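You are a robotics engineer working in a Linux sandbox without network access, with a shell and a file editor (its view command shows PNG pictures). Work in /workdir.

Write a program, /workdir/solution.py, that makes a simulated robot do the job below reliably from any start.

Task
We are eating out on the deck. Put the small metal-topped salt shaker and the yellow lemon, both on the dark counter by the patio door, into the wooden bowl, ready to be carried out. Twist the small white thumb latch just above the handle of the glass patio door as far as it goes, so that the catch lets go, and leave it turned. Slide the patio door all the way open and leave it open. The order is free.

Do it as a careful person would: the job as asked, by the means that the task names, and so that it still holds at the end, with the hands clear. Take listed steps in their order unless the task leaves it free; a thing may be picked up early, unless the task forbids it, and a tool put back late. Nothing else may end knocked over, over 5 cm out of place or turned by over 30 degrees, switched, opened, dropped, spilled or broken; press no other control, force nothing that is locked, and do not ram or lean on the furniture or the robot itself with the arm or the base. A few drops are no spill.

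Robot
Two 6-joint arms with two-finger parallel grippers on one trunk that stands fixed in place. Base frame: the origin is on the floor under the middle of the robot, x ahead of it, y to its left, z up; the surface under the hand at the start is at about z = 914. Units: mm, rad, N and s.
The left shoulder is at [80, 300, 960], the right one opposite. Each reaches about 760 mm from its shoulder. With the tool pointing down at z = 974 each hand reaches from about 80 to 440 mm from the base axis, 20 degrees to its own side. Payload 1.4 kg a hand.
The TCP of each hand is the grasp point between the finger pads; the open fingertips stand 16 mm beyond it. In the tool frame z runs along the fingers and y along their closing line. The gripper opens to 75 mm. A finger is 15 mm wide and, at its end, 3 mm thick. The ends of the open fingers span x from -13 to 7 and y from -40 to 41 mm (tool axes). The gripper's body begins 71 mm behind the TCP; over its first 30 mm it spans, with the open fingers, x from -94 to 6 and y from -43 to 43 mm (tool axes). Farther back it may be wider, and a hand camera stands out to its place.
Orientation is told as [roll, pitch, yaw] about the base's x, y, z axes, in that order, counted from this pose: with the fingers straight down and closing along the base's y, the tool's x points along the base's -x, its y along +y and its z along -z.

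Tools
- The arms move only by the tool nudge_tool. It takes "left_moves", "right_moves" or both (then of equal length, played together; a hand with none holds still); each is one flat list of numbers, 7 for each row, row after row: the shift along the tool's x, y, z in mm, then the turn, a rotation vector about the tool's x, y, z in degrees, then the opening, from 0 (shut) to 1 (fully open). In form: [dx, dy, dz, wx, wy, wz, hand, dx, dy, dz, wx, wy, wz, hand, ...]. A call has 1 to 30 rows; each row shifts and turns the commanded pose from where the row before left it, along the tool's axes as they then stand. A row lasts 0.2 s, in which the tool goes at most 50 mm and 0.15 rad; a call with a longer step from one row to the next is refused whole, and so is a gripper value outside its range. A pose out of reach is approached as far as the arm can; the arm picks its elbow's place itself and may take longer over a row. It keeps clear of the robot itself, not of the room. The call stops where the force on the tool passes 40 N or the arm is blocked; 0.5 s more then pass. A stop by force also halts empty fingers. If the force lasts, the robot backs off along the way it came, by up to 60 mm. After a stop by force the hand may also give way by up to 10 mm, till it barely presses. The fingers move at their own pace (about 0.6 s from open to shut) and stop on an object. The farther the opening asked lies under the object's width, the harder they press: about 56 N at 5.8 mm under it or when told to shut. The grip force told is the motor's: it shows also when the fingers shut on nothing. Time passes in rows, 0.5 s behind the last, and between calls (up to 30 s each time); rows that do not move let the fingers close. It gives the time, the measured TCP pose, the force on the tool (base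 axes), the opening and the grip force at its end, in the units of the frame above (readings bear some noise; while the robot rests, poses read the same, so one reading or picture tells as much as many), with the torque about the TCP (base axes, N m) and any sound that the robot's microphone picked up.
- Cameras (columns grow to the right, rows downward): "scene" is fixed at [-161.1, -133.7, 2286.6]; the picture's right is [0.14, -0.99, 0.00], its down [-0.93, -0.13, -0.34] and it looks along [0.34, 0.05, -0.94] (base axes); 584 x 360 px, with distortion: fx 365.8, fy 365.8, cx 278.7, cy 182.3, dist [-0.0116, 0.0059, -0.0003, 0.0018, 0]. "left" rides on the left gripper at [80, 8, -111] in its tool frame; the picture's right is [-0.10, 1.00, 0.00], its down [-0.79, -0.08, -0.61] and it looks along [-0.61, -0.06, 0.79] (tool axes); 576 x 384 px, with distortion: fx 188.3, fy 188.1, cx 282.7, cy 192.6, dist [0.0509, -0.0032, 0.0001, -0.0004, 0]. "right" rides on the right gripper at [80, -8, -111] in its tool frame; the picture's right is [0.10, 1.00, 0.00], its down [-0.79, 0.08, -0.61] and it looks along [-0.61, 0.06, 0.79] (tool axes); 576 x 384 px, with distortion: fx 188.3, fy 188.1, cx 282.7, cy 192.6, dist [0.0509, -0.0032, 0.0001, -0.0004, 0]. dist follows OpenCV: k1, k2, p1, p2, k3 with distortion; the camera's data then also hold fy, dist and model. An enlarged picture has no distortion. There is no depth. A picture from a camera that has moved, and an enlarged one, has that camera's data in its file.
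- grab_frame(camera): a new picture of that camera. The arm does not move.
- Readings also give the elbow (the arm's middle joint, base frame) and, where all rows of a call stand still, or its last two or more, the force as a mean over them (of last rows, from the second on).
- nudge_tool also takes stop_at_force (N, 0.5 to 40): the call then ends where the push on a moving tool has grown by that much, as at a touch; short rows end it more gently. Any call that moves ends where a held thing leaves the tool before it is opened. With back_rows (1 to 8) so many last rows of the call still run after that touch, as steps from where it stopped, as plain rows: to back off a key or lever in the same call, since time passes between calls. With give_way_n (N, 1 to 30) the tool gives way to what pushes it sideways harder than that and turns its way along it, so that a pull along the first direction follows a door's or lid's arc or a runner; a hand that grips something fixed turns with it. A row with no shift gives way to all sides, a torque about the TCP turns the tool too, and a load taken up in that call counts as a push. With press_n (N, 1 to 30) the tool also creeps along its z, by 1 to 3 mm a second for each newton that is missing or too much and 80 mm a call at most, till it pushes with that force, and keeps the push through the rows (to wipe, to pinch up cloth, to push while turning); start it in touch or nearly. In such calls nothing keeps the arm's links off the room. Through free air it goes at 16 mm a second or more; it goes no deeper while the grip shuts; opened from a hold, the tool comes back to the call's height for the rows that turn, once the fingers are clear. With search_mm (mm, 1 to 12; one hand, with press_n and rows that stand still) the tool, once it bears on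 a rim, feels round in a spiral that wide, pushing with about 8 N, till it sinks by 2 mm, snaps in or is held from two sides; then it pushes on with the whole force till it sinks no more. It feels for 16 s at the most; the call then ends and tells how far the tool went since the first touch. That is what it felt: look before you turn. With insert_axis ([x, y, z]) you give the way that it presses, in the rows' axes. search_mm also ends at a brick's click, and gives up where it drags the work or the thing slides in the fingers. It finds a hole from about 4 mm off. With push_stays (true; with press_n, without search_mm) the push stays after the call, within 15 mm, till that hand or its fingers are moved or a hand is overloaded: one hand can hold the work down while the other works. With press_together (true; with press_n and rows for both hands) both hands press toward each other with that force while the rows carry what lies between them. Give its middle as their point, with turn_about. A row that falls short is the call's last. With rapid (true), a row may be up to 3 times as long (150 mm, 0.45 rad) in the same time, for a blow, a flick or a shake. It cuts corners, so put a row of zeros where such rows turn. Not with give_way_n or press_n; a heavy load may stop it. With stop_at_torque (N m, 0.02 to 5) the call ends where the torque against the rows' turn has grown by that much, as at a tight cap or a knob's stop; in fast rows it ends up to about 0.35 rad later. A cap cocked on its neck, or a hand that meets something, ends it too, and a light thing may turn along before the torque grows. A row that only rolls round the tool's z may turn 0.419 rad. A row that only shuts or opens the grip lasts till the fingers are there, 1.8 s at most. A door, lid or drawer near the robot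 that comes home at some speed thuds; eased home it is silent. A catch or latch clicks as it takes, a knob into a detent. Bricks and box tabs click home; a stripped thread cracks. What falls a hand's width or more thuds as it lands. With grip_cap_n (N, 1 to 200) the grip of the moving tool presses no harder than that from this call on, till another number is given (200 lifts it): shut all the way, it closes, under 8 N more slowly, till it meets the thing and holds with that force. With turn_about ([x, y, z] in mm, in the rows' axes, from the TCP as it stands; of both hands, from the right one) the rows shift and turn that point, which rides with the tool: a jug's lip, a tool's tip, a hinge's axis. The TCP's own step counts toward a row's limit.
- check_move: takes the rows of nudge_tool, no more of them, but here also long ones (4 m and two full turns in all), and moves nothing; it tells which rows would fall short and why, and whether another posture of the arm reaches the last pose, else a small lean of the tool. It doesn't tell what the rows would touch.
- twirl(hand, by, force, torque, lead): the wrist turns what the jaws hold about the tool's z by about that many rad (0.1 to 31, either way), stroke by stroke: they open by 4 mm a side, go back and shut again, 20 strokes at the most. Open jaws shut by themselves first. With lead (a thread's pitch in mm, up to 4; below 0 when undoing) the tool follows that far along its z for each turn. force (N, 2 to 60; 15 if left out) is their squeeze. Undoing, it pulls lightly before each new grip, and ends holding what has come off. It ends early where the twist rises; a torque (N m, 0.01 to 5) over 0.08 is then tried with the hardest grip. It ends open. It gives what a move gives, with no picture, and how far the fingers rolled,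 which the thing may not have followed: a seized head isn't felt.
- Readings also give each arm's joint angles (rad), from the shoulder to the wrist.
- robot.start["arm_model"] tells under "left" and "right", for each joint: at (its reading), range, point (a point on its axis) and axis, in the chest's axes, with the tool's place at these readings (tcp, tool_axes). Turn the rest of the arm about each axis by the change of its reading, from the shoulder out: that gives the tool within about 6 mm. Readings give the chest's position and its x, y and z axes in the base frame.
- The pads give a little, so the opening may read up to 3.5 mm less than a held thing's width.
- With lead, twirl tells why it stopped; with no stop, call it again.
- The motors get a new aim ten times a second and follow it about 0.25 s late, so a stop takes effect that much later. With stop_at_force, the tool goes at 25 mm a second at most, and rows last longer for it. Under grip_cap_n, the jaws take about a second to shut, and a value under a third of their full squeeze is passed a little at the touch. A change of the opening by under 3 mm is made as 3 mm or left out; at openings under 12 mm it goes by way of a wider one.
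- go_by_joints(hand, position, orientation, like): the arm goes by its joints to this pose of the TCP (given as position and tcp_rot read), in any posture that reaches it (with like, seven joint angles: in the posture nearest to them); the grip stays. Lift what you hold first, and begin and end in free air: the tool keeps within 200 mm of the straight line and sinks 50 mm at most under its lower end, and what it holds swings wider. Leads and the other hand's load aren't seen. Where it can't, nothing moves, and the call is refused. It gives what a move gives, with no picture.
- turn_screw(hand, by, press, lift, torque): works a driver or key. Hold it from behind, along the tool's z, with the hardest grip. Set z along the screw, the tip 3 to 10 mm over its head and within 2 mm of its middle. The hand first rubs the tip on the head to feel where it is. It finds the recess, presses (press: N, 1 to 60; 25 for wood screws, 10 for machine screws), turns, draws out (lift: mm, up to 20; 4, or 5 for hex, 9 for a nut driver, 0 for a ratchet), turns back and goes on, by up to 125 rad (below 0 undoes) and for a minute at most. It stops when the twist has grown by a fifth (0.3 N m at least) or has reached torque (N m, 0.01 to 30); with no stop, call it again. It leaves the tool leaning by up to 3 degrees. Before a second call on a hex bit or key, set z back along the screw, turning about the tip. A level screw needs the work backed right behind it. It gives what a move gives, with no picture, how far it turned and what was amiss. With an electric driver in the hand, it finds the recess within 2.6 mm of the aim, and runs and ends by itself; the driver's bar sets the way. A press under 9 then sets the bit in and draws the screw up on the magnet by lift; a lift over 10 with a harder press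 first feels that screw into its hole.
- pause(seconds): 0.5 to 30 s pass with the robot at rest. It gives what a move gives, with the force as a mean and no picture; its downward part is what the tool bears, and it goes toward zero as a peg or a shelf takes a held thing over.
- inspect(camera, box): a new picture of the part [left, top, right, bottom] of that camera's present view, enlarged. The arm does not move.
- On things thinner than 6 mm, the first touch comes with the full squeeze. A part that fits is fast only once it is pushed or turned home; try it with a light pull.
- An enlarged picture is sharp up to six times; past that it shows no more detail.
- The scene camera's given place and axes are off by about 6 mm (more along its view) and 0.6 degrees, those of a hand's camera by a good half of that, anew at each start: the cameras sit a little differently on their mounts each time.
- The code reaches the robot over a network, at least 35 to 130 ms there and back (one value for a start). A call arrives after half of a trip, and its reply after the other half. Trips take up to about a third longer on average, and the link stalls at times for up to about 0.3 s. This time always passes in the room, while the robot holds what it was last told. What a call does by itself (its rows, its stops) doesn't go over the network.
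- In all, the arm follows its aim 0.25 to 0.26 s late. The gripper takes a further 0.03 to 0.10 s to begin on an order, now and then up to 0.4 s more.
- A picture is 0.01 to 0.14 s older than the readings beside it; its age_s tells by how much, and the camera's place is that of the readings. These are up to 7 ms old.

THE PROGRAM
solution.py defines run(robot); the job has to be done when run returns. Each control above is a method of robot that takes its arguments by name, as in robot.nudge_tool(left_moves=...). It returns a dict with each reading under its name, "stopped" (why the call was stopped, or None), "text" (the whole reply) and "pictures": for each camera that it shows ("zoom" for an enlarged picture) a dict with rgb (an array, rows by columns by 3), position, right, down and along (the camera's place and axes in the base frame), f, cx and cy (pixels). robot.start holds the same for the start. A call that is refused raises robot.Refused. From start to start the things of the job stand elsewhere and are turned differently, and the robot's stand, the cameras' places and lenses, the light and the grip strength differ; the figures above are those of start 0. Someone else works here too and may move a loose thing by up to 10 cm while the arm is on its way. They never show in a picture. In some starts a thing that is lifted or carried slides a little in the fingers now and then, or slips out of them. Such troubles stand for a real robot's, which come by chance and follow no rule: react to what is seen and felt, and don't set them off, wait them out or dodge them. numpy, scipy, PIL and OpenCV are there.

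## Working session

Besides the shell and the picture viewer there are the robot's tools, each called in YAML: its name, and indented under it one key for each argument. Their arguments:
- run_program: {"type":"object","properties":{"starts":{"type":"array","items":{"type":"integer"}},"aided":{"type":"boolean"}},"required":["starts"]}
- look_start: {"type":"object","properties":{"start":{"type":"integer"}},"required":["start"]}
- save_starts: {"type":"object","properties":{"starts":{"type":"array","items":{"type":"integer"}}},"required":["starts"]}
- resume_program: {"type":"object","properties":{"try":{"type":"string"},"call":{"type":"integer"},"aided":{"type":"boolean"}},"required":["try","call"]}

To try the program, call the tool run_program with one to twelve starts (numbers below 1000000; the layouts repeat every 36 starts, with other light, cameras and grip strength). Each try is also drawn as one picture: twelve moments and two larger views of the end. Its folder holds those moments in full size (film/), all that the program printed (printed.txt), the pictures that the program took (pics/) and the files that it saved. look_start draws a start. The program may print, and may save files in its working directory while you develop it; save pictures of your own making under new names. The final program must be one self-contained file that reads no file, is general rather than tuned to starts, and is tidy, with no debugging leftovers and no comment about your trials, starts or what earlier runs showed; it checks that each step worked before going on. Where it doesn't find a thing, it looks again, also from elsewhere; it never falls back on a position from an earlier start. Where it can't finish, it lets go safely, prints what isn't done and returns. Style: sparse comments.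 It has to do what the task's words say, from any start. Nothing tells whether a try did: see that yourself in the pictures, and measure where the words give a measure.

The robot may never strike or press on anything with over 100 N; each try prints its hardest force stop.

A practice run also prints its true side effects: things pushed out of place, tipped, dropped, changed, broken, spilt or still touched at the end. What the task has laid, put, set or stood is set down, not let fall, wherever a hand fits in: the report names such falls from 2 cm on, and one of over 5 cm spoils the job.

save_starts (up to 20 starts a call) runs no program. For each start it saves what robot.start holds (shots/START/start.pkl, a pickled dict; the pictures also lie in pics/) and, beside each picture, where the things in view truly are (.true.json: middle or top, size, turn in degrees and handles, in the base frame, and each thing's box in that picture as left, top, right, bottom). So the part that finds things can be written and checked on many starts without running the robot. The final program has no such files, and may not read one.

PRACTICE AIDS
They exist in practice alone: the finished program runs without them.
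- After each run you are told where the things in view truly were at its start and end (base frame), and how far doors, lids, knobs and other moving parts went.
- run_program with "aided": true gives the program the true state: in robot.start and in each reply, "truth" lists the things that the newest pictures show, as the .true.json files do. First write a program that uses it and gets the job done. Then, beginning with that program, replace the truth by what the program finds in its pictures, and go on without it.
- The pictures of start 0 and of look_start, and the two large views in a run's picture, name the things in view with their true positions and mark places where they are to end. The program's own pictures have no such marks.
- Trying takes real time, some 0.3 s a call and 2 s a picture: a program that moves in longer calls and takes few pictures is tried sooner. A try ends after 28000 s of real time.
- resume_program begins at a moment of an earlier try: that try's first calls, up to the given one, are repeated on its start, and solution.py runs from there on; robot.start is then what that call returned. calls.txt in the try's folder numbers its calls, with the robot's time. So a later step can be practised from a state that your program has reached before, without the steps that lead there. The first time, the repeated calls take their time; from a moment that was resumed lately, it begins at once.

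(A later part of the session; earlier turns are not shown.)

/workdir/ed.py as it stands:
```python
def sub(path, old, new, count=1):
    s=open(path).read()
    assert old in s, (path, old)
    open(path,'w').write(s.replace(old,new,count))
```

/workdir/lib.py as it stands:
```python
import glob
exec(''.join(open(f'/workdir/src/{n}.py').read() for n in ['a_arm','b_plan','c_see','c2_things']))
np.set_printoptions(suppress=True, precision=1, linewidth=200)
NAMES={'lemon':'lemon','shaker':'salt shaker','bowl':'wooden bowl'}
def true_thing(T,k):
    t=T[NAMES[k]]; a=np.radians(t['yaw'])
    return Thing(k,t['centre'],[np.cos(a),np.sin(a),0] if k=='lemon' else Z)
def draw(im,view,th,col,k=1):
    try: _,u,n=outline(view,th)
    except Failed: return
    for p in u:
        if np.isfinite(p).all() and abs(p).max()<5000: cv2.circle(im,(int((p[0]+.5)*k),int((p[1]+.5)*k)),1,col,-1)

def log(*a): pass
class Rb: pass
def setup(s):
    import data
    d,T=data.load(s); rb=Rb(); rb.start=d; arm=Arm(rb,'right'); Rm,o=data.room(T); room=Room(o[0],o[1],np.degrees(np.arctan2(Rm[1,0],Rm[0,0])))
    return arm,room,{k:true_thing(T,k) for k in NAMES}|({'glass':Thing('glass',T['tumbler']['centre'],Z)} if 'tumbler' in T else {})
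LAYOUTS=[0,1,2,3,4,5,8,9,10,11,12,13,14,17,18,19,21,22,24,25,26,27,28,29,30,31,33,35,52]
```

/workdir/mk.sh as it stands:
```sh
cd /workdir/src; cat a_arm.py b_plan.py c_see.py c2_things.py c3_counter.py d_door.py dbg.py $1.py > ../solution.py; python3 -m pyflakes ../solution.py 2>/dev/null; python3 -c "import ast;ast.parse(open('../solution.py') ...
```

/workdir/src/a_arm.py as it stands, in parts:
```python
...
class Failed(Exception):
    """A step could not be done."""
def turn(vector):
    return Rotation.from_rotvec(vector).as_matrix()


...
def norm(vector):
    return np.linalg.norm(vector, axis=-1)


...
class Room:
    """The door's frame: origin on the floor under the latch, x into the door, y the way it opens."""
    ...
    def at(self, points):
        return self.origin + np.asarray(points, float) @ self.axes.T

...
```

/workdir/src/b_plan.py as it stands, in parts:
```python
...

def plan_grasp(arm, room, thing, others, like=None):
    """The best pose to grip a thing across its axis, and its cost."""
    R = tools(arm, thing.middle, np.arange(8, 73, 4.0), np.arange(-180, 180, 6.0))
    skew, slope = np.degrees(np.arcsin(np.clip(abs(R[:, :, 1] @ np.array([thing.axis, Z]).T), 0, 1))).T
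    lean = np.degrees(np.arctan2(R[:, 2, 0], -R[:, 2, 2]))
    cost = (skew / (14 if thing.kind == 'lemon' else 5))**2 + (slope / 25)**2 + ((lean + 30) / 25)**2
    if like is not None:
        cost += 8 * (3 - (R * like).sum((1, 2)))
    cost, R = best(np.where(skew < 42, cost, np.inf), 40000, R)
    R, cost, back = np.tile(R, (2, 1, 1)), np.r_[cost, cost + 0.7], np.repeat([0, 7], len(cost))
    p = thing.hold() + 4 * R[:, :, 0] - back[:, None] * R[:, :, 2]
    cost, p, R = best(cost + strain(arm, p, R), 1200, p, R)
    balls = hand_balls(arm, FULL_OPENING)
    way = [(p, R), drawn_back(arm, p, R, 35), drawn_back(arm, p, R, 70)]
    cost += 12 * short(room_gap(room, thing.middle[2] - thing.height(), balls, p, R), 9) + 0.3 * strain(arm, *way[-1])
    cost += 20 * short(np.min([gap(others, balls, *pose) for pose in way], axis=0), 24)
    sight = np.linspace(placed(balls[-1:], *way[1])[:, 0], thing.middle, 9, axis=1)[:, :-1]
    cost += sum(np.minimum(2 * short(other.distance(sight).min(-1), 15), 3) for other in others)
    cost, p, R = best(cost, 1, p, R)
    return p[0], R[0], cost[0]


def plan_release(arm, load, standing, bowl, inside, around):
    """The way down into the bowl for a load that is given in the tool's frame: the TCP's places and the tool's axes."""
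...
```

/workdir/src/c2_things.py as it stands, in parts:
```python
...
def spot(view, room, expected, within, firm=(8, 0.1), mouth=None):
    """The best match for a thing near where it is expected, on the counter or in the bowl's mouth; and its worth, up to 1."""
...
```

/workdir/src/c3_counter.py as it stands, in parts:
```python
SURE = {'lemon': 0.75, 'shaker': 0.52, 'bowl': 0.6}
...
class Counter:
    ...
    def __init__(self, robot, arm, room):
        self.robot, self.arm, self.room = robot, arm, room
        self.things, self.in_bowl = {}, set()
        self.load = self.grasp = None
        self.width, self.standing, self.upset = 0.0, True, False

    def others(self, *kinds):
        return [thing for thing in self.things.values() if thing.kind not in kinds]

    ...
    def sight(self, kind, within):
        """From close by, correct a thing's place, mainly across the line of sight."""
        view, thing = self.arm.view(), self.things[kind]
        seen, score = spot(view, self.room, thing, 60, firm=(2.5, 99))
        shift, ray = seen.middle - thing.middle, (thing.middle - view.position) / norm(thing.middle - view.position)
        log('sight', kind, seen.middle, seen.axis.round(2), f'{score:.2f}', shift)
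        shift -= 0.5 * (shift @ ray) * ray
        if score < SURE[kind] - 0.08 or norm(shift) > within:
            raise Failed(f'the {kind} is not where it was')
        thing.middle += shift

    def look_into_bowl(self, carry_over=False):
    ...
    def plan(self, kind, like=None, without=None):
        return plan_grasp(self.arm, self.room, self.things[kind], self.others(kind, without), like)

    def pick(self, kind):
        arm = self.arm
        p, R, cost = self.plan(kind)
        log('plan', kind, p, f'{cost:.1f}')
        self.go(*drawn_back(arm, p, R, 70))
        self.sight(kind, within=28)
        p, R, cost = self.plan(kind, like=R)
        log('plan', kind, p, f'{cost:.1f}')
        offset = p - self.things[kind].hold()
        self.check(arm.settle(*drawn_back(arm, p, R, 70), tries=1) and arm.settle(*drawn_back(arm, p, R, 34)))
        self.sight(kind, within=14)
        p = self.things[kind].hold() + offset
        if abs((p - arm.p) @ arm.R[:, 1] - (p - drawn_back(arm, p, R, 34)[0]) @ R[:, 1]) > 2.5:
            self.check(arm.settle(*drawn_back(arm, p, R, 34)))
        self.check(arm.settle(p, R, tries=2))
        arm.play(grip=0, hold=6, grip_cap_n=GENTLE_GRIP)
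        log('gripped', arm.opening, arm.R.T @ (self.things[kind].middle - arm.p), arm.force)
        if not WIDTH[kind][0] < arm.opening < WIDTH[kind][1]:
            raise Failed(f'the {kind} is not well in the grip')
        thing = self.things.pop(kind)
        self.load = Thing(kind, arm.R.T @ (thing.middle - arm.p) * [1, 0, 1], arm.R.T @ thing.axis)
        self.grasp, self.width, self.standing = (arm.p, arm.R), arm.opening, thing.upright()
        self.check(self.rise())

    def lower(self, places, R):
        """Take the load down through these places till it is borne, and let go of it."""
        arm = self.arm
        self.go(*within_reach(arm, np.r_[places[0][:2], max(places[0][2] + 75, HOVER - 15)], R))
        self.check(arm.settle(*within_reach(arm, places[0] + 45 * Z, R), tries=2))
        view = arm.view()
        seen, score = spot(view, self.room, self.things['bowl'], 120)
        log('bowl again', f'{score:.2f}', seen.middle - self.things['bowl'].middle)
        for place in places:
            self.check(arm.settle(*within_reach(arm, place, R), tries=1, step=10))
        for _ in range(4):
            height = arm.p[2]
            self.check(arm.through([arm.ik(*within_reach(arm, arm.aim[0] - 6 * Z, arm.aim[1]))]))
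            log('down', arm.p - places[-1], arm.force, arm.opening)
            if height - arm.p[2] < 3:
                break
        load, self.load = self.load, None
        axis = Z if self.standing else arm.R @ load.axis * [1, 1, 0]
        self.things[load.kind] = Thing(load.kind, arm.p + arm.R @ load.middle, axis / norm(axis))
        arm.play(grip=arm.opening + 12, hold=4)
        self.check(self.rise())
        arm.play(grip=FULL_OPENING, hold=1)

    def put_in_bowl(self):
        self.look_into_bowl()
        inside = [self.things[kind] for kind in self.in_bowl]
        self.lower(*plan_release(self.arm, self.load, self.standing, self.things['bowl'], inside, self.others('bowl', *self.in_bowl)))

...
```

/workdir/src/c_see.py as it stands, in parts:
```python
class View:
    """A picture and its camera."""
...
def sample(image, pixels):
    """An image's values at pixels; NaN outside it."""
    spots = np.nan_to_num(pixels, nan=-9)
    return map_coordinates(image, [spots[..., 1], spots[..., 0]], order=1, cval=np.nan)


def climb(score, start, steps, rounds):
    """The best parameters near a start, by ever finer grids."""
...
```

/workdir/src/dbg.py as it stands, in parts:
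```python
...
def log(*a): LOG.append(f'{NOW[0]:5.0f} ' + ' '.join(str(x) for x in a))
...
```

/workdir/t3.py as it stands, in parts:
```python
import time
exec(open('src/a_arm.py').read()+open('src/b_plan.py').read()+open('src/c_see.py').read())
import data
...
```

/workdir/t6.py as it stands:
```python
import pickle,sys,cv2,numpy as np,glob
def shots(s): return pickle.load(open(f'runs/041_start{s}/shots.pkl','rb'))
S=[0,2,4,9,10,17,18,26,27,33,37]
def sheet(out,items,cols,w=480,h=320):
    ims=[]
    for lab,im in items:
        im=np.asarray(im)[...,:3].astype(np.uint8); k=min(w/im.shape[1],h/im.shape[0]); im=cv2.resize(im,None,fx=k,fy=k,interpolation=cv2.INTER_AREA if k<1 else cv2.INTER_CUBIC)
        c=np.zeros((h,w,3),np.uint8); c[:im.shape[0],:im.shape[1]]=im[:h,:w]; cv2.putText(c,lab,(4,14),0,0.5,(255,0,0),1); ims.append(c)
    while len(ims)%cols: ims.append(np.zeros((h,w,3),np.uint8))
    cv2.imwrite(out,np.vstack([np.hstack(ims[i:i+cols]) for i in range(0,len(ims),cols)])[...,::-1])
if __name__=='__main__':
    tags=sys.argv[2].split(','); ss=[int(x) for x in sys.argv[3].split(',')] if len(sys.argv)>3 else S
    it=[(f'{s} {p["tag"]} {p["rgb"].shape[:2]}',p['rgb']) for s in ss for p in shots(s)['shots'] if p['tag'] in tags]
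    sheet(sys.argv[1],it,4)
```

View /workdir/v/a.png

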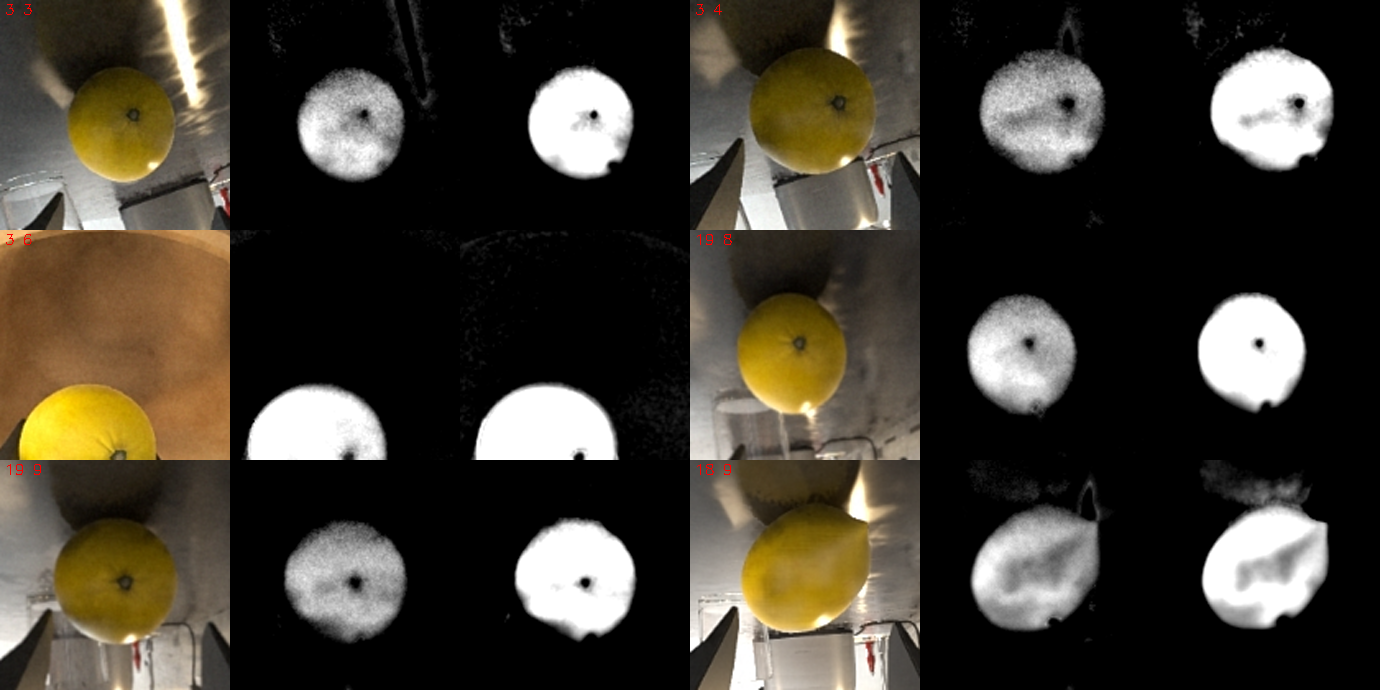

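```bash
cd /workdir && python3 - <<'E'
from ed import sub
p='src/c3_counter.py'
sub(p,'''        """From close by, correct a thing's place, mainly across the line of sight."""
        view, thing = self.arm.view(), self.things[kind]
        seen, score = spot(view, self.room, thing, 60, firm=(2.5, 99))
''','''        """From close by, where the arm's own errors count least, see a thing again and shift all places to match."""
        view, thing = self.arm.view(), self.things[kind]
        seen, score = spot(view, self.room, thing, 70, firm=(0.3, 99))
''')
sub(p,'''        shift -= 0.5 * (shift @ ray) * ray
        if score < SURE[kind] - 0.08 or norm(shift) > within:
            raise Failed(f'the {kind} is not where it was')
        thing.middle += shift
''','''        if score < SURE[kind] - 0.2 or norm(shift) > within:
            raise Failed(f'the {kind} is not where it was')
        shift -= (0.7 if kind == 'lemon' else 0.1) * (shift @ ray) * ray
        for thing in self.others():
            thing.middle += shift
        return shift
''')
sub(p,"self.others(kind, without), like)","self.others(kind, without), self.tried, like)")
sub(p,"self.things, self.in_bowl = {}, set()","self.things, self.in_bowl, self.tried = {}, set(), []")
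sub(p,"self.sight(kind, within=28)\n        p, R, cost = self.plan(kind, like=R)\n","self.tried.append(R)\n        self.sight(kind, within=36)\n        p, R, cost = self.plan(kind, like=R)\n")
sub(p,"self.sight(kind, within=14)","self.sight(kind, within=22)")
sub(p,"        thing = self.things.pop(kind)\n","        thing, self.tried = self.things.pop(kind), []\n")
sub(p,"def lower(self, places, R):","def lower(self, places, R, into=None):")
sub(p,'''        view = arm.view()
        seen, score = spot(view, self.room, self.things['bowl'], 120)
        log('bowl again', f'{score:.2f}', seen.middle - self.things['bowl'].middle)
''','''        if into:
            places = places + self.sight(into, within=30)
''')
sub(p,'''        self.lower(*plan_release(self.arm, self.load, self.standing, self.things['bowl'], inside, self.others('bowl', *self.in_bowl)))''',
'''        way = plan_release(self.arm, self.load, self.standing, self.things['bowl'], inside, self.others('bowl', *self.in_bowl))
        self.lower(*way, into='bowl')''')
p='src/b_plan.py'
sub(p,'''def plan_grasp(arm, room, thing, others, like=None):
    """The best pose to grip a thing across its axis, and its cost."""''','''def plan_grasp(arm, room, thing, others, unlike=(), like=None):
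    """The best pose to grip a thing across its axis, and its cost."""''')
sub(p,'''    if like is not None:
        cost += 8 * (3 - (R * like).sum((1, 2)))
''','''    if like is None:
        cost += sum(2.0 * ((R * other).sum((1, 2)) > 2.8) for other in unlike)
    else:
        cost += 8 * (3 - (R * like).sum((1, 2)))
''')
E
sh mk.sh x15
```

```text
(no output)
```

run_program:
  starts: [21,9,14,22]

```text
start 21: the program ran to its end; ended at 135 s after 104 calls; force stops 0; side effects: patio door was not taken as far as it goes; picture: runs/044_start21/film.png
truly, at the start (base frame, mm): salt shaker middle [360.0, -679.0, 958.0], turned 16.0 degrees; wooden bowl middle [212.0, -696.0, 970.0], turned 170.0 degrees; lemon middle [417.0, -794.0, 942.0], turned -35.0 degrees; patio door latch middle [671.0, -152.0, 1132.0], turned to -0.0 degrees (shut 0.0, open 50.0); patio door middle [698.0, 247.0, 993.0], slid to 0.0 (shut 0.0, open 740.0); top counter drawer middle [253.0, -877.0, 802.0], slid to 0.0 (shut 0.0, open 400.0)
truly, at the end (base frame, mm): salt shaker middle [197.0, -714.0, 969.0], turned -14.0 degrees; wooden bowl middle [212.0, -696.0, 970.0], turned 170.0 degrees; lemon middle [227.0, -679.0, 950.0], turned -33.0 degrees; patio door latch middle [671.0, -152.0, 1132.0], turned to -0.0 degrees (shut 0.0, open 50.0); patio door middle [698.0, 247.0, 993.0], slid to 0.0 (shut 0.0, open 740.0); tumbler middle [350.0, -949.0, 960.0], turned -90.0 degrees; top counter drawer middle [253.0, -877.0, 802.0], slid to 0.0 (shut 0.0, open 400.0)
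truly, parts that move: patio door latch turns from 0 (shut) to 50 (open) degrees: -0 at the start, -0 to -0 on the way, -0 at the end; patio door slides from 0 (shut) to 740 (open) mm: 0 at the start, 0 to 0 on the way, 0 at the end; top counter drawer slides from 0 (shut) to 400 (open) mm: 0 at the start, 0 to 0 on the way, 0 at the end; fan wall switch turns from -6 (shut) to 6 (open) degrees: 6 at the start, 6 to 6 on the way, 6 at the end; counter light switch turns from -6 (shut) to 6 (open) degrees: 6 at the start, 6 to 6 on the way, 6 at the end; middle counter drawer slides from 0 (shut) to 400 (open) mm: 0 at the start, 0 to 0 on the way, 0 at the end
Trying again: the shaker slipped from the fingers.
t 134.9 stops 1

start 9: the program ran to its end; ended at 98 s after 82 calls; force stops 0; side effects: patio door was not taken as far as it goes; picture: runs/044_start9/film.png
truly, at the start (base frame, mm): salt shaker middle [405.0, -635.0, 958.0], turned 87.0 degrees; wooden bowl middle [185.0, -666.0, 970.0], turned -115.0 degrees; lemon middle [438.0, -712.0, 942.0], turned 14.0 degrees; patio door latch middle [671.0, -152.0, 1132.0], turned to -0.0 degrees (shut 0.0, open 50.0); patio door middle [698.0, 247.0, 993.0], slid to 0.0 (shut 0.0, open 740.0)
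truly, at the end (base frame, mm): salt shaker middle [207.0, -671.0, 966.0], turned 83.0 degrees; wooden bowl middle [185.0, -666.0, 970.0], turned -115.0 degrees; lemon middle [163.0, -651.0, 951.0], turned -105.0 degrees; patio door latch middle [671.0, -152.0, 1132.0], turned to -0.0 degrees (shut 0.0, open 50.0); patio door middle [698.0, 247.0, 993.0], slid to 0.0 (shut 0.0, open 740.0); tumbler middle [322.0, -900.0, 960.0], turned -90.0 degrees; top counter drawer middle [253.0, -877.0, 802.0], slid to 0.0 (shut 0.0, open 400.0)
truly, parts that move: patio door latch turns from 0 (shut) to 50 (open) degrees: -0 at the start, -0 to -0 on the way, -0 at the end; patio door slides from 0 (shut) to 740 (open) mm: 0 at the start, 0 to 0 on the way, 0 at the end; top counter drawer slides from 0 (shut) to 400 (open) mm: 0 at the start, 0 to 0 on the way, 0 at the end; fan wall switch turns from -6 (shut) to 6 (open) degrees: 6 at the start, 6 to 6 on the way, 6 at the end; counter light switch turns from -6 (shut) to 6 (open) degrees: 6 at the start, 6 to 6 on the way, 6 at the end; middle counter drawer slides from 0 (shut) to 400 (open) mm: 0 at the start, 0 to 0 on the way, 0 at the end
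t 97.5 stops 0

start 14: the program ran to its end; ended at 86 s after 62 calls; force stops 0; side effects: patio door was not taken as far as it goes; picture: runs/044_start14/film.png
truly, at the start (base frame, mm): salt shaker middle [443.0, -572.0, 958.0], turned -57.0 degrees; wooden bowl middle [236.0, -694.0, 970.0], turned -153.0 degrees; lemon middle [438.0, -714.0, 942.0], turned 32.0 degrees; patio door latch middle [721.0, -152.0, 1132.0], turned to -0.0 degrees (shut 0.0, open 50.0); patio door middle [748.0, 247.0, 993.0], slid to 0.0 (shut 0.0, open 740.0); tumbler middle [400.0, -867.0, 960.0], turned -90.0 degrees; top counter drawer middle [303.0, -877.0, 802.0], slid to 0.0 (shut 0.0, open 400.0)
truly, at the end (base frame, mm): salt shaker middle [212.0, -697.0, 966.0], turned -164.0 degrees; wooden bowl middle [235.0, -695.0, 970.0], turned -153.0 degrees; lemon middle [261.0, -691.0, 950.0], turned 106.0 degrees; patio door latch middle [721.0, -152.0, 1132.0], turned to -0.0 degrees (shut 0.0, open 50.0); patio door middle [748.0, 247.0, 993.0], slid to 0.0 (shut 0.0, open 740.0); tumbler middle [400.0, -867.0, 960.0], turned -90.0 degrees; top counter drawer middle [303.0, -877.0, 802.0], slid to 0.0 (shut 0.0, open 400.0)
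truly, parts that move: patio door latch turns from 0 (shut) to 50 (open) degrees: -0 at the start, -0 to -0 on the way, -0 at the end; patio door slides from 0 (shut) to 740 (open) mm: 0 at the start, 0 to 0 on the way, 0 at the end; top counter drawer slides from 0 (shut) to 400 (open) mm: 0 at the start, 0 to 0 on the way, 0 at the end; fan wall switch turns from -6 (shut) to 6 (open) degrees: 6 at the start, 6 to 6 on the way, 6 at the end; counter light switch turns from -6 (shut) to 6 (open) degrees: 6 at the start, 6 to 6 on the way, 6 at the end; middle counter drawer slides from 0 (shut) to 400 (open) mm: 0 at the start, 0 to 0 on the way, 0 at the end
t 86.1 stops 0

start 22: the program ran to its end; ended at 84 s after 59 calls; force stops 0; side effects: patio door was not taken as far as it goes; picture: runs/044_start22/film.png
truly, at the start (base frame, mm): salt shaker middle [499.0, -573.0, 958.0], turned 122.0 degrees; wooden bowl middle [258.0, -612.0, 970.0], turned 53.0 degrees; lemon middle [460.0, -780.0, 942.0], turned -124.0 degrees; patio door latch middle [721.0, -152.0, 1132.0], turned to -0.0 degrees (shut 0.0, open 50.0); patio door middle [748.0, 247.0, 993.0], slid to 0.0 (shut 0.0, open 740.0); top counter drawer middle [303.0, -877.0, 802.0], slid to 0.0 (shut 0.0, open 400.0); tumbler middle [400.0, -949.0, 960.0], turned -90.0 degrees
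truly, at the end (base frame, mm): salt shaker middle [280.0, -606.0, 966.0], turned 167.0 degrees; wooden bowl middle [258.0, -612.0, 970.0], turned 53.0 degrees; lemon middle [233.0, -613.0, 951.0], turned -80.0 degrees; patio door latch middle [721.0, -152.0, 1132.0], turned to -0.0 degrees (shut 0.0, open 50.0); patio door middle [748.0, 247.0, 993.0], slid to 0.0 (shut 0.0, open 740.0)
truly, parts that move: patio door latch turns from 0 (shut) to 50 (open) degrees: -0 at the start, -0 to -0 on the way, -0 at the end; patio door slides from 0 (shut) to 740 (open) mm: 0 at the start, 0 to 0 on the way, 0 at the end; top counter drawer slides from 0 (shut) to 400 (open) mm: 0 at the start, 0 to 0 on the way, 0 at the end; fan wall switch turns from -6 (shut) to 6 (open) degrees: 6 at the start, 6 to 6 on the way, 6 at the end; counter light switch turns from -6 (shut) to 6 (open) degrees: 6 at the start, 6 to 6 on the way, 6 at the end; middle counter drawer slides from 0 (shut) to 400 (open) mm: 0 at the start, 0 to 0 on the way, 0 at the end
t 84.0 stops 0
```

```bash
cd /workdir && grep -v "settle\|pic\|also\|in bowl" runs/044_start21/log.txt | sed -n 4,34p | cut -c1-170; grep -h "down\|gripped" runs/044_start{9,14,22}/log.txt; tail -5 runs/044_start21/calls.txt | cut -c1-200
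```

```text
   13 glance lemon [ 420.8 -774.7  946.8] [-0.8  0.6  0. ] 0.99 [-18.    9.1   5.6]
   15 glance shaker [ 364.8 -663.1  956.2] [0. 0. 1.] 0.82 [-4.9  4.1 -6.2]
   15 plan shaker [ 366.4 -660.5  964.6] 0.5
   18 sight shaker [ 368.1 -664.5  952.6] [0. 0. 1.] 0.50 [ 3.3 -1.3 -3.6]
   18 plan shaker [ 369.7 -661.7  961.1] 0.5
   21 sight shaker [ 367.3 -664.9  955.8] [0. 0. 1.] 0.36 [-0.8 -0.6  3.2]
   27 gripped 36.3 [2.5 0.  7.2] [0.5 0.2 0.8]
   28 STOP right stopped in row 5 (right hand): the held thing left the tool; the commanded pose is now the
   28 TROUBLE the shaker slipped from the fingers
   36 overlook 10 [('bowl', array([ 213., -686.,  970.]), array([0., 0., 1.]), np.float64(0.96)), ('lemon', array([ 421., -785.,  943.]), array([-0.8,  0.6,  0. ]), np.fl
   40 glance bowl [ 222.4 -683.8  968.1] [0. 0. 1.] 0.99 [ 9.1  1.8 -1.5]
   42 glance lemon [ 420.  -776.1  946. ] [-0.8  0.6  0. ] 0.98 [-19.    7.8   4.9]
   44 glance shaker [ 367.5 -660.4  956.3] [0. 0. 1.] 0.80 [-4.3  2.7 -5.2]
   44 plan shaker [ 369.2 -657.7  964.9] 0.5
   47 sight shaker [ 369.9 -660.4  953.4] [0. 0. 1.] 0.52 [ 2.3 -0.  -2.9]
   47 plan shaker [ 371.6 -657.6  962.1] 0.5
   50 sight shaker [ 367.9 -663.1  954.2] [0. 0. 1.] 0.41 [-2.  -2.7  0.7]
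   55 gripped 36.3 [ 3.3  0.3 11.9] [-5.3  4.5 -0.8]
   64 down [ 0.9  0.6 -2. ] [ 4.4 -1.   4.4] 36.3
   65 down [ 0.8  0.4 -2.4] [ 5.5 -1.   7.7] 36.3
   73 glance lemon [ 419.1 -775.3  946.7] [-0.8  0.6  0. ] 0.99 [-6.   0.9  7.9]
   73 plan lemon [ 415.6 -768.4  949.1] 3.9
   74 sight lemon [ 421.4 -784.8  941.2] [-0.8  0.6  0. ] 0.97 [ 2.3 -9.6 -5.5]
   74 plan lemon [ 414.6 -772.3  947.4] 3.8
   78 sight lemon [ 418.4 -789.5  940.3] [-0.8  0.6  0. ] 1.00 [  0.3 -10.3  -4.8]
   83 gripped 52.6 [-5.3  0.   6.1] [-0.9  2.3  0.6]
   88 glance bowl [ 221.6 -683.8  969.5] [0. 0. 1.] 0.85 [ 8.4  8.9 -0.4]
   90 sight bowl [ 219.3 -687.8  972.2] [0. 0. 1.] 0.80 [-2.3 -4.   2.7]
   96 down [0.3 2.2 8.4] [ 1.4 -4.3  8.9] 52.6
  103 glance bowl [ 222.9 -683.7  968.8] [0. 0. 1.] 0.98 [ 3.5  4.1 -3.3]
  103    lies [ 12.6   8.5 -19. ] [-0.8  0.6  0. ]
   22 gripped 37.4 [-1.3 -1.3  5.2] [ 0.8 -1.   0.3]
   30 down [ 0.3 -0.4  0.3] [ 2.3 -3.2  4.5] 37.4
   50 gripped 51.7 [-2.9  0.9  8.1] [ 0.6 -2.7  2.5]
   64 down [-0.9  2.4  5.8] [ 2.2 -2.1  5.9] 51.3
   81 gripped 37.4 [-0.4  1.1  9.1] [ 0.3 -0.1  0.2]
   92 down [ 2.1  0.4 -5.7] [ 1.7 -4.   2.4] 37.4
   26 gripped 53.5 [-4.  -0.8  5.2] [-1.5  2.3  0.6]
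   42 down [-0.8 -4.8  1.4] [ 3.6 -6.1  5.3] 51.7
   61 gripped 38.7 [-0.1 -0.   6.4] [ 1.1 -1.3  2.4]
   77 down [5.2 0.1 1.5] [-1.4  4.7  3.2] 38.0
   78 down [5.  0.4 1.3] [ 3.6 -2.7  7.9] 38.0
   24 gripped 58.0 [-3.5 -2.2  0.8] [-2.7  2.6 -0.1]
   39 down [0.4 2.  1.2] [ 2.2 -1.7  5.4] 55.2
   60 gripped 38.4 [ 0.4 -0.5  6.5] [-2.4  0.7  0. ]
   76 down [-0.3  1.3 -4.4] [ 2.4 -5.2  2.7] 38.4
100 129.8 s nudge_tool
101 131.5 s nudge_tool
102 133.4 s nudge_tool
103 134.9 s nudge_tool
104 135.0 s grab_frame
```

```bash
cd /workdir; cat src/x14.py | sed -n 18,50p; python3 - <<'E'
from t6 import *
it=[(f'{s} {p["tag"]}',p['rgb']) for s in (2,9,17) for p in shots(s)['shots'] if p['tag'] in ('latch130','latch60','bar130')]
sheet('v/a.png',it,3,576,384)
for s in S: print(s,[p['tag'] for p in shots(s)['shots']][-5:])
E
```

```text
        pic['truth'] = dict(T); shots.append(pic); return View(pic)
    def zoom(tag, cam, view, pts):
        u = view.pixels(np.array(pts)); lo, hi = np.maximum(np.nanmin(u, 0), 0), np.minimum(np.nanmax(u, 0), view.size)
        return snap(tag, cam, [int(lo[0]), int(lo[1]), int(hi[0]), int(hi[1])])
    rng = np.random.default_rng(int(o[0] + T['lemon']['centre'][0]))
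    for arm in (right, left):
        az = np.degrees(arm.q[0])
        arm.line(arm.p + [0, 0, 1080 - arm.p[2]], tool(az, 35, np.degrees(arm.q[5])))
        arm.through([arm.folded(az), arm.folded(h + (10 if arm is right else 20))])
    v = snap('scene', 'scene')
    zoom('counter', 'scene', v, room.at([[x, y, z] for x in (-640, -100) for y in (-370, -800) for z in (914, 1030)]))
    a = np.radians(T['lemon']['yaw'])
    th = dict(lemon=Thing('lemon', T['lemon']['centre'], [np.cos(a), np.sin(a), 0]), shaker=Thing('shaker', T['salt shaker']['centre']), bowl=Thing('bowl', T['wooden bowl']['centre']))
    for n in ('shaker', 'lemon'):
        p, R, cost = plan_grasp(right, room, th[n], [v for k, v in th.items() if k != n])
        for back in (140, 75):
            q = p - back * R[:, 2]
            if not right.reaches(q, R): print(n, back, 'unreachable'); continue
            if back == 140: route(right, room, list(th.values()), q, R)
            else: right.line(q)
            v = snap(f'{n}{back}', 'right')
            zoom(f'{n}{back}z', 'right', v, th[n].middle + np.array([[x, y, z] for x in (-55, 55) for y in (-55, 55) for z in (-45, 45)]))
        right.line(p - 140 * R[:, 2])
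    hd = heading_of(right, th['bowl'].middle)
    route(right, room, list(th.values()), th['bowl'].middle + [0, 0, 130], tool(hd, 30))
    snap('bowl', 'right')
    arm = right if right.reaches(room.at(LATCH_HOLD), tool(room.heading, 90)) else left
    for arm, hold, tag in ((arm, LATCH_HOLD, 'latch'), (left, BAR, 'bar')):
        R = tool(h, 90); e = rng.uniform(-25, 25, 3) * [1, 1, 0]
        swing_to(arm, room.at(hold + e - 130 * X), R); snap(tag + '130', arm.side)
        arm.line(room.at(hold + e * .2 - 60 * X)); snap(tag + '60', arm.side)
        arm.line(room.at(hold - 130 * X)); arm.through([arm.folded(np.degrees(arm.q[0]))])
    pickle.dump(dict(room=(o[0], o[1], h), shots=shots), open('shots.pkl', 'wb'))
0 ['bowl', 'latch130', 'latch60', 'bar130', 'bar60']
2 ['bowl', 'latch130', 'latch60', 'bar130', 'bar60']
4 ['bowl', 'latch130', 'latch60', 'bar130', 'bar60']
9 ['bowl', 'latch130', 'latch60', 'bar130', 'bar60']
10 ['bowl', 'latch130', 'latch60', 'bar130', 'bar60']
17 ['bowl', 'latch130', 'latch60', 'bar130', 'bar60']
18 ['bowl', 'latch130', 'latch60', 'bar130', 'bar60']
26 ['bowl', 'latch130', 'latch60', 'bar130', 'bar60']
27 ['bowl', 'latch130', 'latch60', 'bar130', 'bar60']
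33 ['bowl', 'latch130', 'latch60', 'bar130', 'bar60']
37 ['bowl', 'latch130', 'latch60', 'bar130', 'bar60']
```

View /workdir/v/a.png

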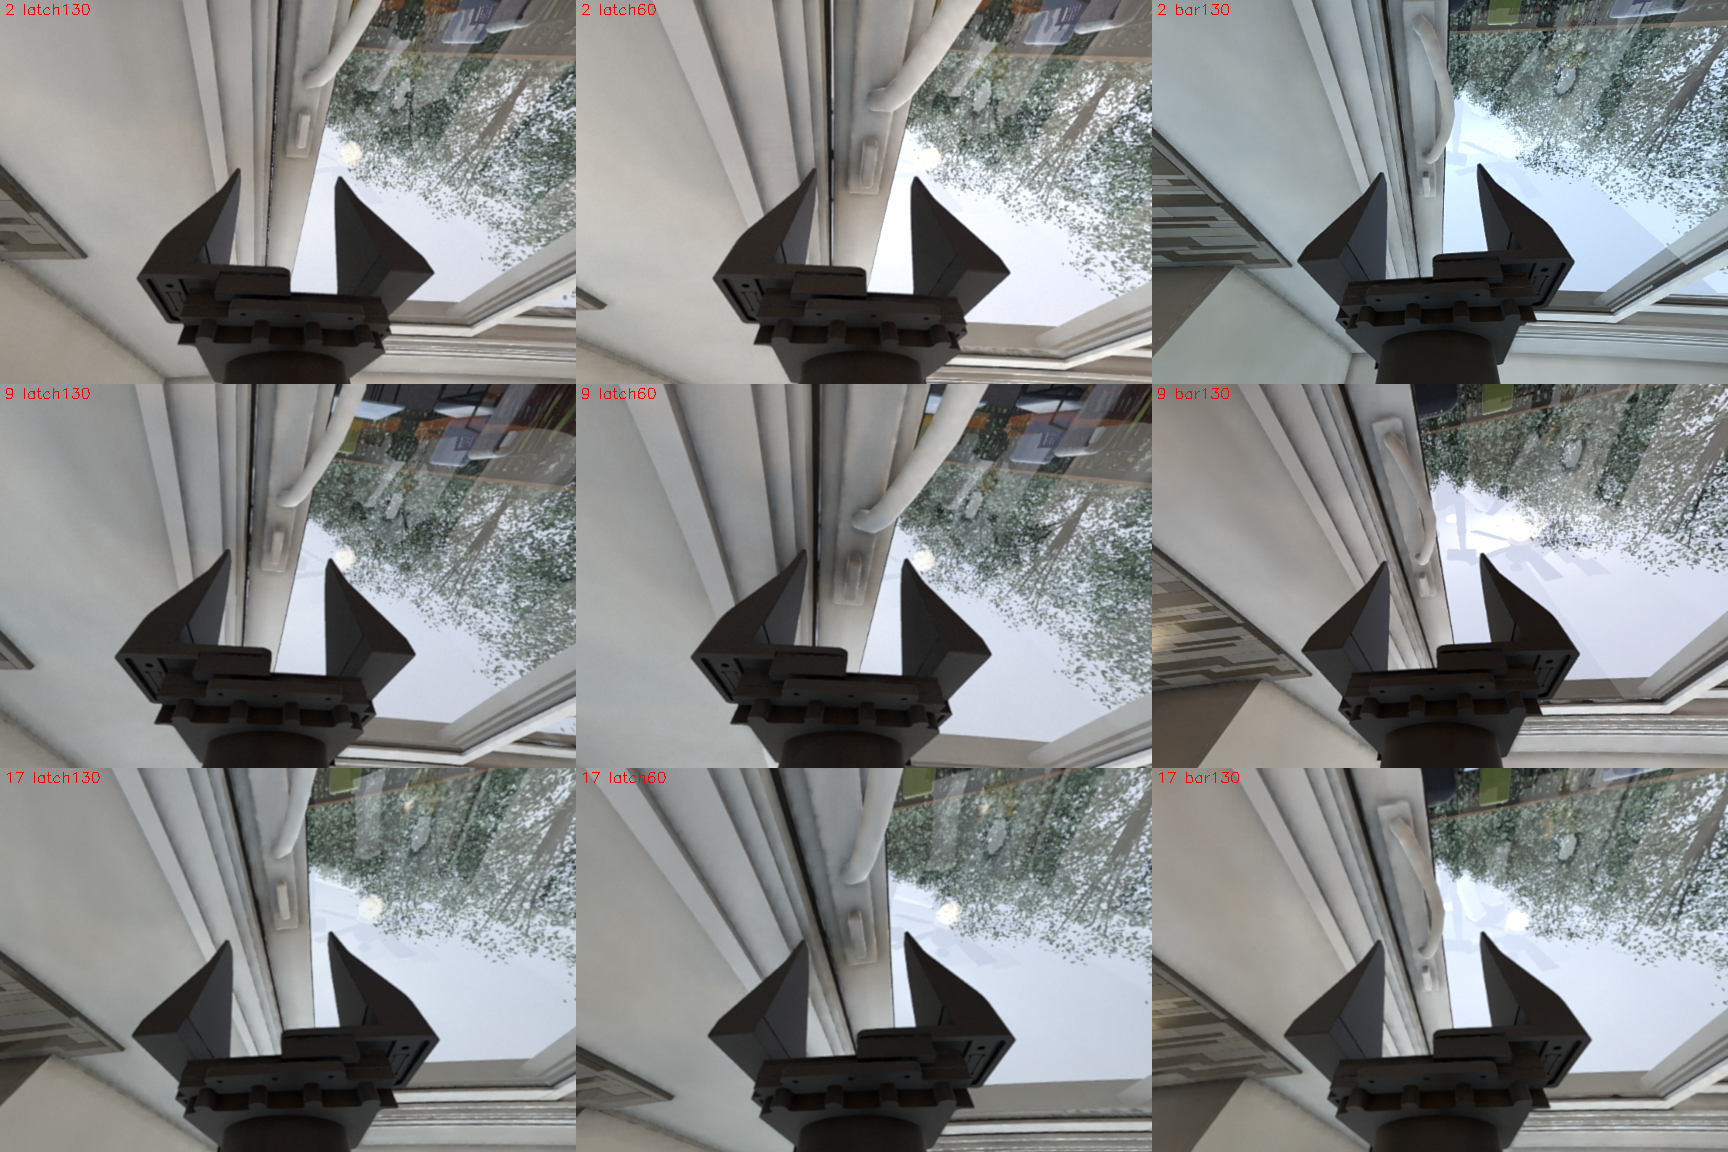

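```bash
cd /workdir && cat > t20.py <<'E'
from lib import *
from t6 import shots,sheet,S
import time,sys
def door_lines(view, room, tcp, reach):
    grey = np.log(view.rgb.mean(-1) + 10)
    heights = tcp[2] + np.linspace(-130, 170, 24)
    def pixels(fits, points):
        tilts = turn(fits[:, 2:] @ [room.along, room.into] / 300)
        return view.pixels(tcp + np.einsum('pij,pnj->pni', tilts, room.at(points + fits[:, None, :3] * [1, 1, 0]) - tcp))
    def scorer(width, blur):
        image = cv2.GaussianBlur(grey, (0, 0), blur)
        def score(fits):
            line = lambda x, y: sample(image, pixels(fits, np.stack(np.broadcast_arrays(x, y, heights), -1)))
            gap = np.minimum(line(9, -35 - width), line(9, -35 + width)) - line(9, -35)
            glass = line(15, 37 - width) - line(15, 37)
            return np.nan_to_num(np.clip(gap / 0.5, -1, 1)).mean(-1) + np.nan_to_num(np.clip(glass / 0.3, -1, 1)).mean(-1)
        return score
    fits = np.stack(np.meshgrid(np.arange(-reach, reach + 1, 8.0), np.arange(-reach, reach + 1, 3.0), [-20, 0, 20], np.arange(-36, 37, 6.0)), -1).reshape(-1, 4)
    rough = scorer(7, 1.5)(fits)
    return max((climb(scorer(5, 0.7), fit, [4, 1.5, 8, 3], 5) for fit in fits[np.argsort(-rough)[:6]]), key=lambda f: f[1]), pixels
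def cases(tags):
    for s in S:
        d=shots(s); room=Room(*d['room'])
        for p in d['shots']:
            if p['tag'] in tags:
                v=View(p); tcp=v.position+111*room.into+80*Z
                yield s,p['tag'],v,room,tcp
if __name__=='__main__':
  it=[]; out=[]
  for s,tag,v,room,tcp in cases(('latch130','latch60','bar130','bar60')):
    t0=time.time(); (f,sc),pix=door_lines(v,room,tcp,56); print(s,tag,f[:2],np.degrees(f[2:]/300),f'{sc:.2f}',end=' | ' if tag!='bar60' else '\n')
    ys,zs=np.meshgrid(np.arange(-50,60,.75),np.arange(1200,860 if 'bar' in tag else 1020,-.75)); u=pix(f[None],np.stack([0*ys,ys,zs],-1).reshape(-1,3))[0].reshape(*ys.shape,2).astype(np.float32)
    im=cv2.remap(v.rgb,u[...,0],u[...,1],cv2.INTER_LINEAR); m=np.median(im[:,40:100]); im=np.clip((im/m-1)*250+150,0,255)
    for y in (-17,0,17): im[::8,int((y+50)/.75)]=(255,0,0)
    for z in (1168,1148,1103,1072): im[int((1200-z)/.75),:20]=(255,0,0)
    out.append((s,tag,f)); it.append((tag,f'{s}',im))
  import pickle; pickle.dump(out,open('lines.pkl','wb'))
  sheet('v/a.png',[(l,im) for T in ('latch130','latch60') for t,l,im in it if t==T],11,147,240)
  sheet('v/b.png',[(l,im) for T in ('bar130','bar60') for t,l,im in it if t==T],11,147,454)
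E
time python3 t20.py
```

```text
0 latch130 [ 6.  -7.3] [ 0.7 -0.3] 1.18 | 0 latch60 [ 50.4 -13.1] [-3.  -0.8] 1.26 | 0 bar130 [-12.   -0.5] [8.8 4.4] 1.89 | 0 bar60 [-11.4  -0.8] [8.5 4.3] 1.88
2 latch130 [50.4 -1.8] [-4.4 -0.2] 1.02 | 2 latch60 [32.8 -4.1] [-1.4 -0.3] 1.20 | 2 bar130 [19.1 -5.4] [-0.2  5.1] 1.42 | 2 bar60 [19.3 -6.3] [1.  4.9] 1.51
4 latch130 [ 0.7 -2.7] [-1.4  0.7] 1.61 | 4 latch60 [ 0. -2.] [-0.2  1.1] 1.33 | 4 bar130 [ 0.3 -8. ] [-2.3 -3.3] 1.79 | 4 bar60 [-0.8 -3.8] [-2.8 -3.8] 1.67
9 latch130 [35.4 -8.6] [-6.7  2.6] 1.36 | 9 latch60 [ 17.4 -10.3] [-6.2  2.1] 1.21 | 9 bar130 [ 2.8 -4.2] [-3.1 -3.9] 1.77 | 9 bar60 [ 1.4 -4. ] [-1.1 -3.4] 1.58
10 latch130 [47.  -3.5] [-5.1  2.9] 1.23 | 10 latch60 [ 32.5 -11.2] [-6.4  2.6] 1.19 | 10 bar130 [-23.1   5.2] [ 9.1 -2.3] 1.36 | 10 bar60 [-24.8   6. ] [ 9.5 -2.2] 1.39
17 latch130 [-4. -8.] [ 1.5 -1.1] 1.36 | 17 latch60 [ 38.6 -18.5] [-0.9 -2.3] 1.34 | 17 bar130 [-7.  -7.1] [-3.4 -2.1] 1.47 | 17 bar60 [-6.5 -5.6] [-1.5 -1.8] 1.48
18 latch130 [-3.4 -1.4] [-2.6  1.5] 1.39 | 18 latch60 [-5.8 -3.3] [-1.6  1.2] 1.42 | 18 bar130 [-13.   -8.9] [-1.  -1.4] 1.52 | 18 bar60 [-15.2  -6.8] [-2.2 -1.5] 1.53
26 latch130 [ 53.9 -11.3] [-3.8  1. ] 1.14 | 26 latch60 [ 36.7 -12.1] [-4.2  1.2] 1.22 | 26 bar130 [-14.5  -0.7] [9.1 5.3] 1.49 | 26 bar60 [-13.7  -1. ] [8.8 5. ] 1.48
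27 latch130 [ 40.6 -11.9] [-6.5 -1.5] 1.26 | 27 latch60 [ 26.5 -14.2] [-5.8 -1.6] 1.23 | 27 bar130 [-8.5  5.7] [-4.5 -2. ] 1.80 | 27 bar60 [-10.4   3.1] [-0.2 -1.6] 1.50
33 latch130 [-5.4 -0.5] [-3.6 -0.7] 1.59 | 33 latch60 [-6.5 -5. ] [-1.  -1.2] 1.51 | 33 bar130 [ 4.9 -1.7] [ 0.  -0.1] 1.66 | 33 bar60 [ 5.3 -1.5] [-1.8 -0.6] 1.58
37 latch130 [-15.2  -5.6] [ 0.3 -3.6] 1.36 | 37 latch60 [ 23.6 -14.7] [-6.7 -4.2] 1.26 | 37 bar130 [-5.8 -6. ] [9.8 2.5] 1.62 | 37 bar60 [-6.8 -7.2] [9.8 2.5] 1.61
real	0m41.493s
user	0m41.445s
sys	0m2.099s
```

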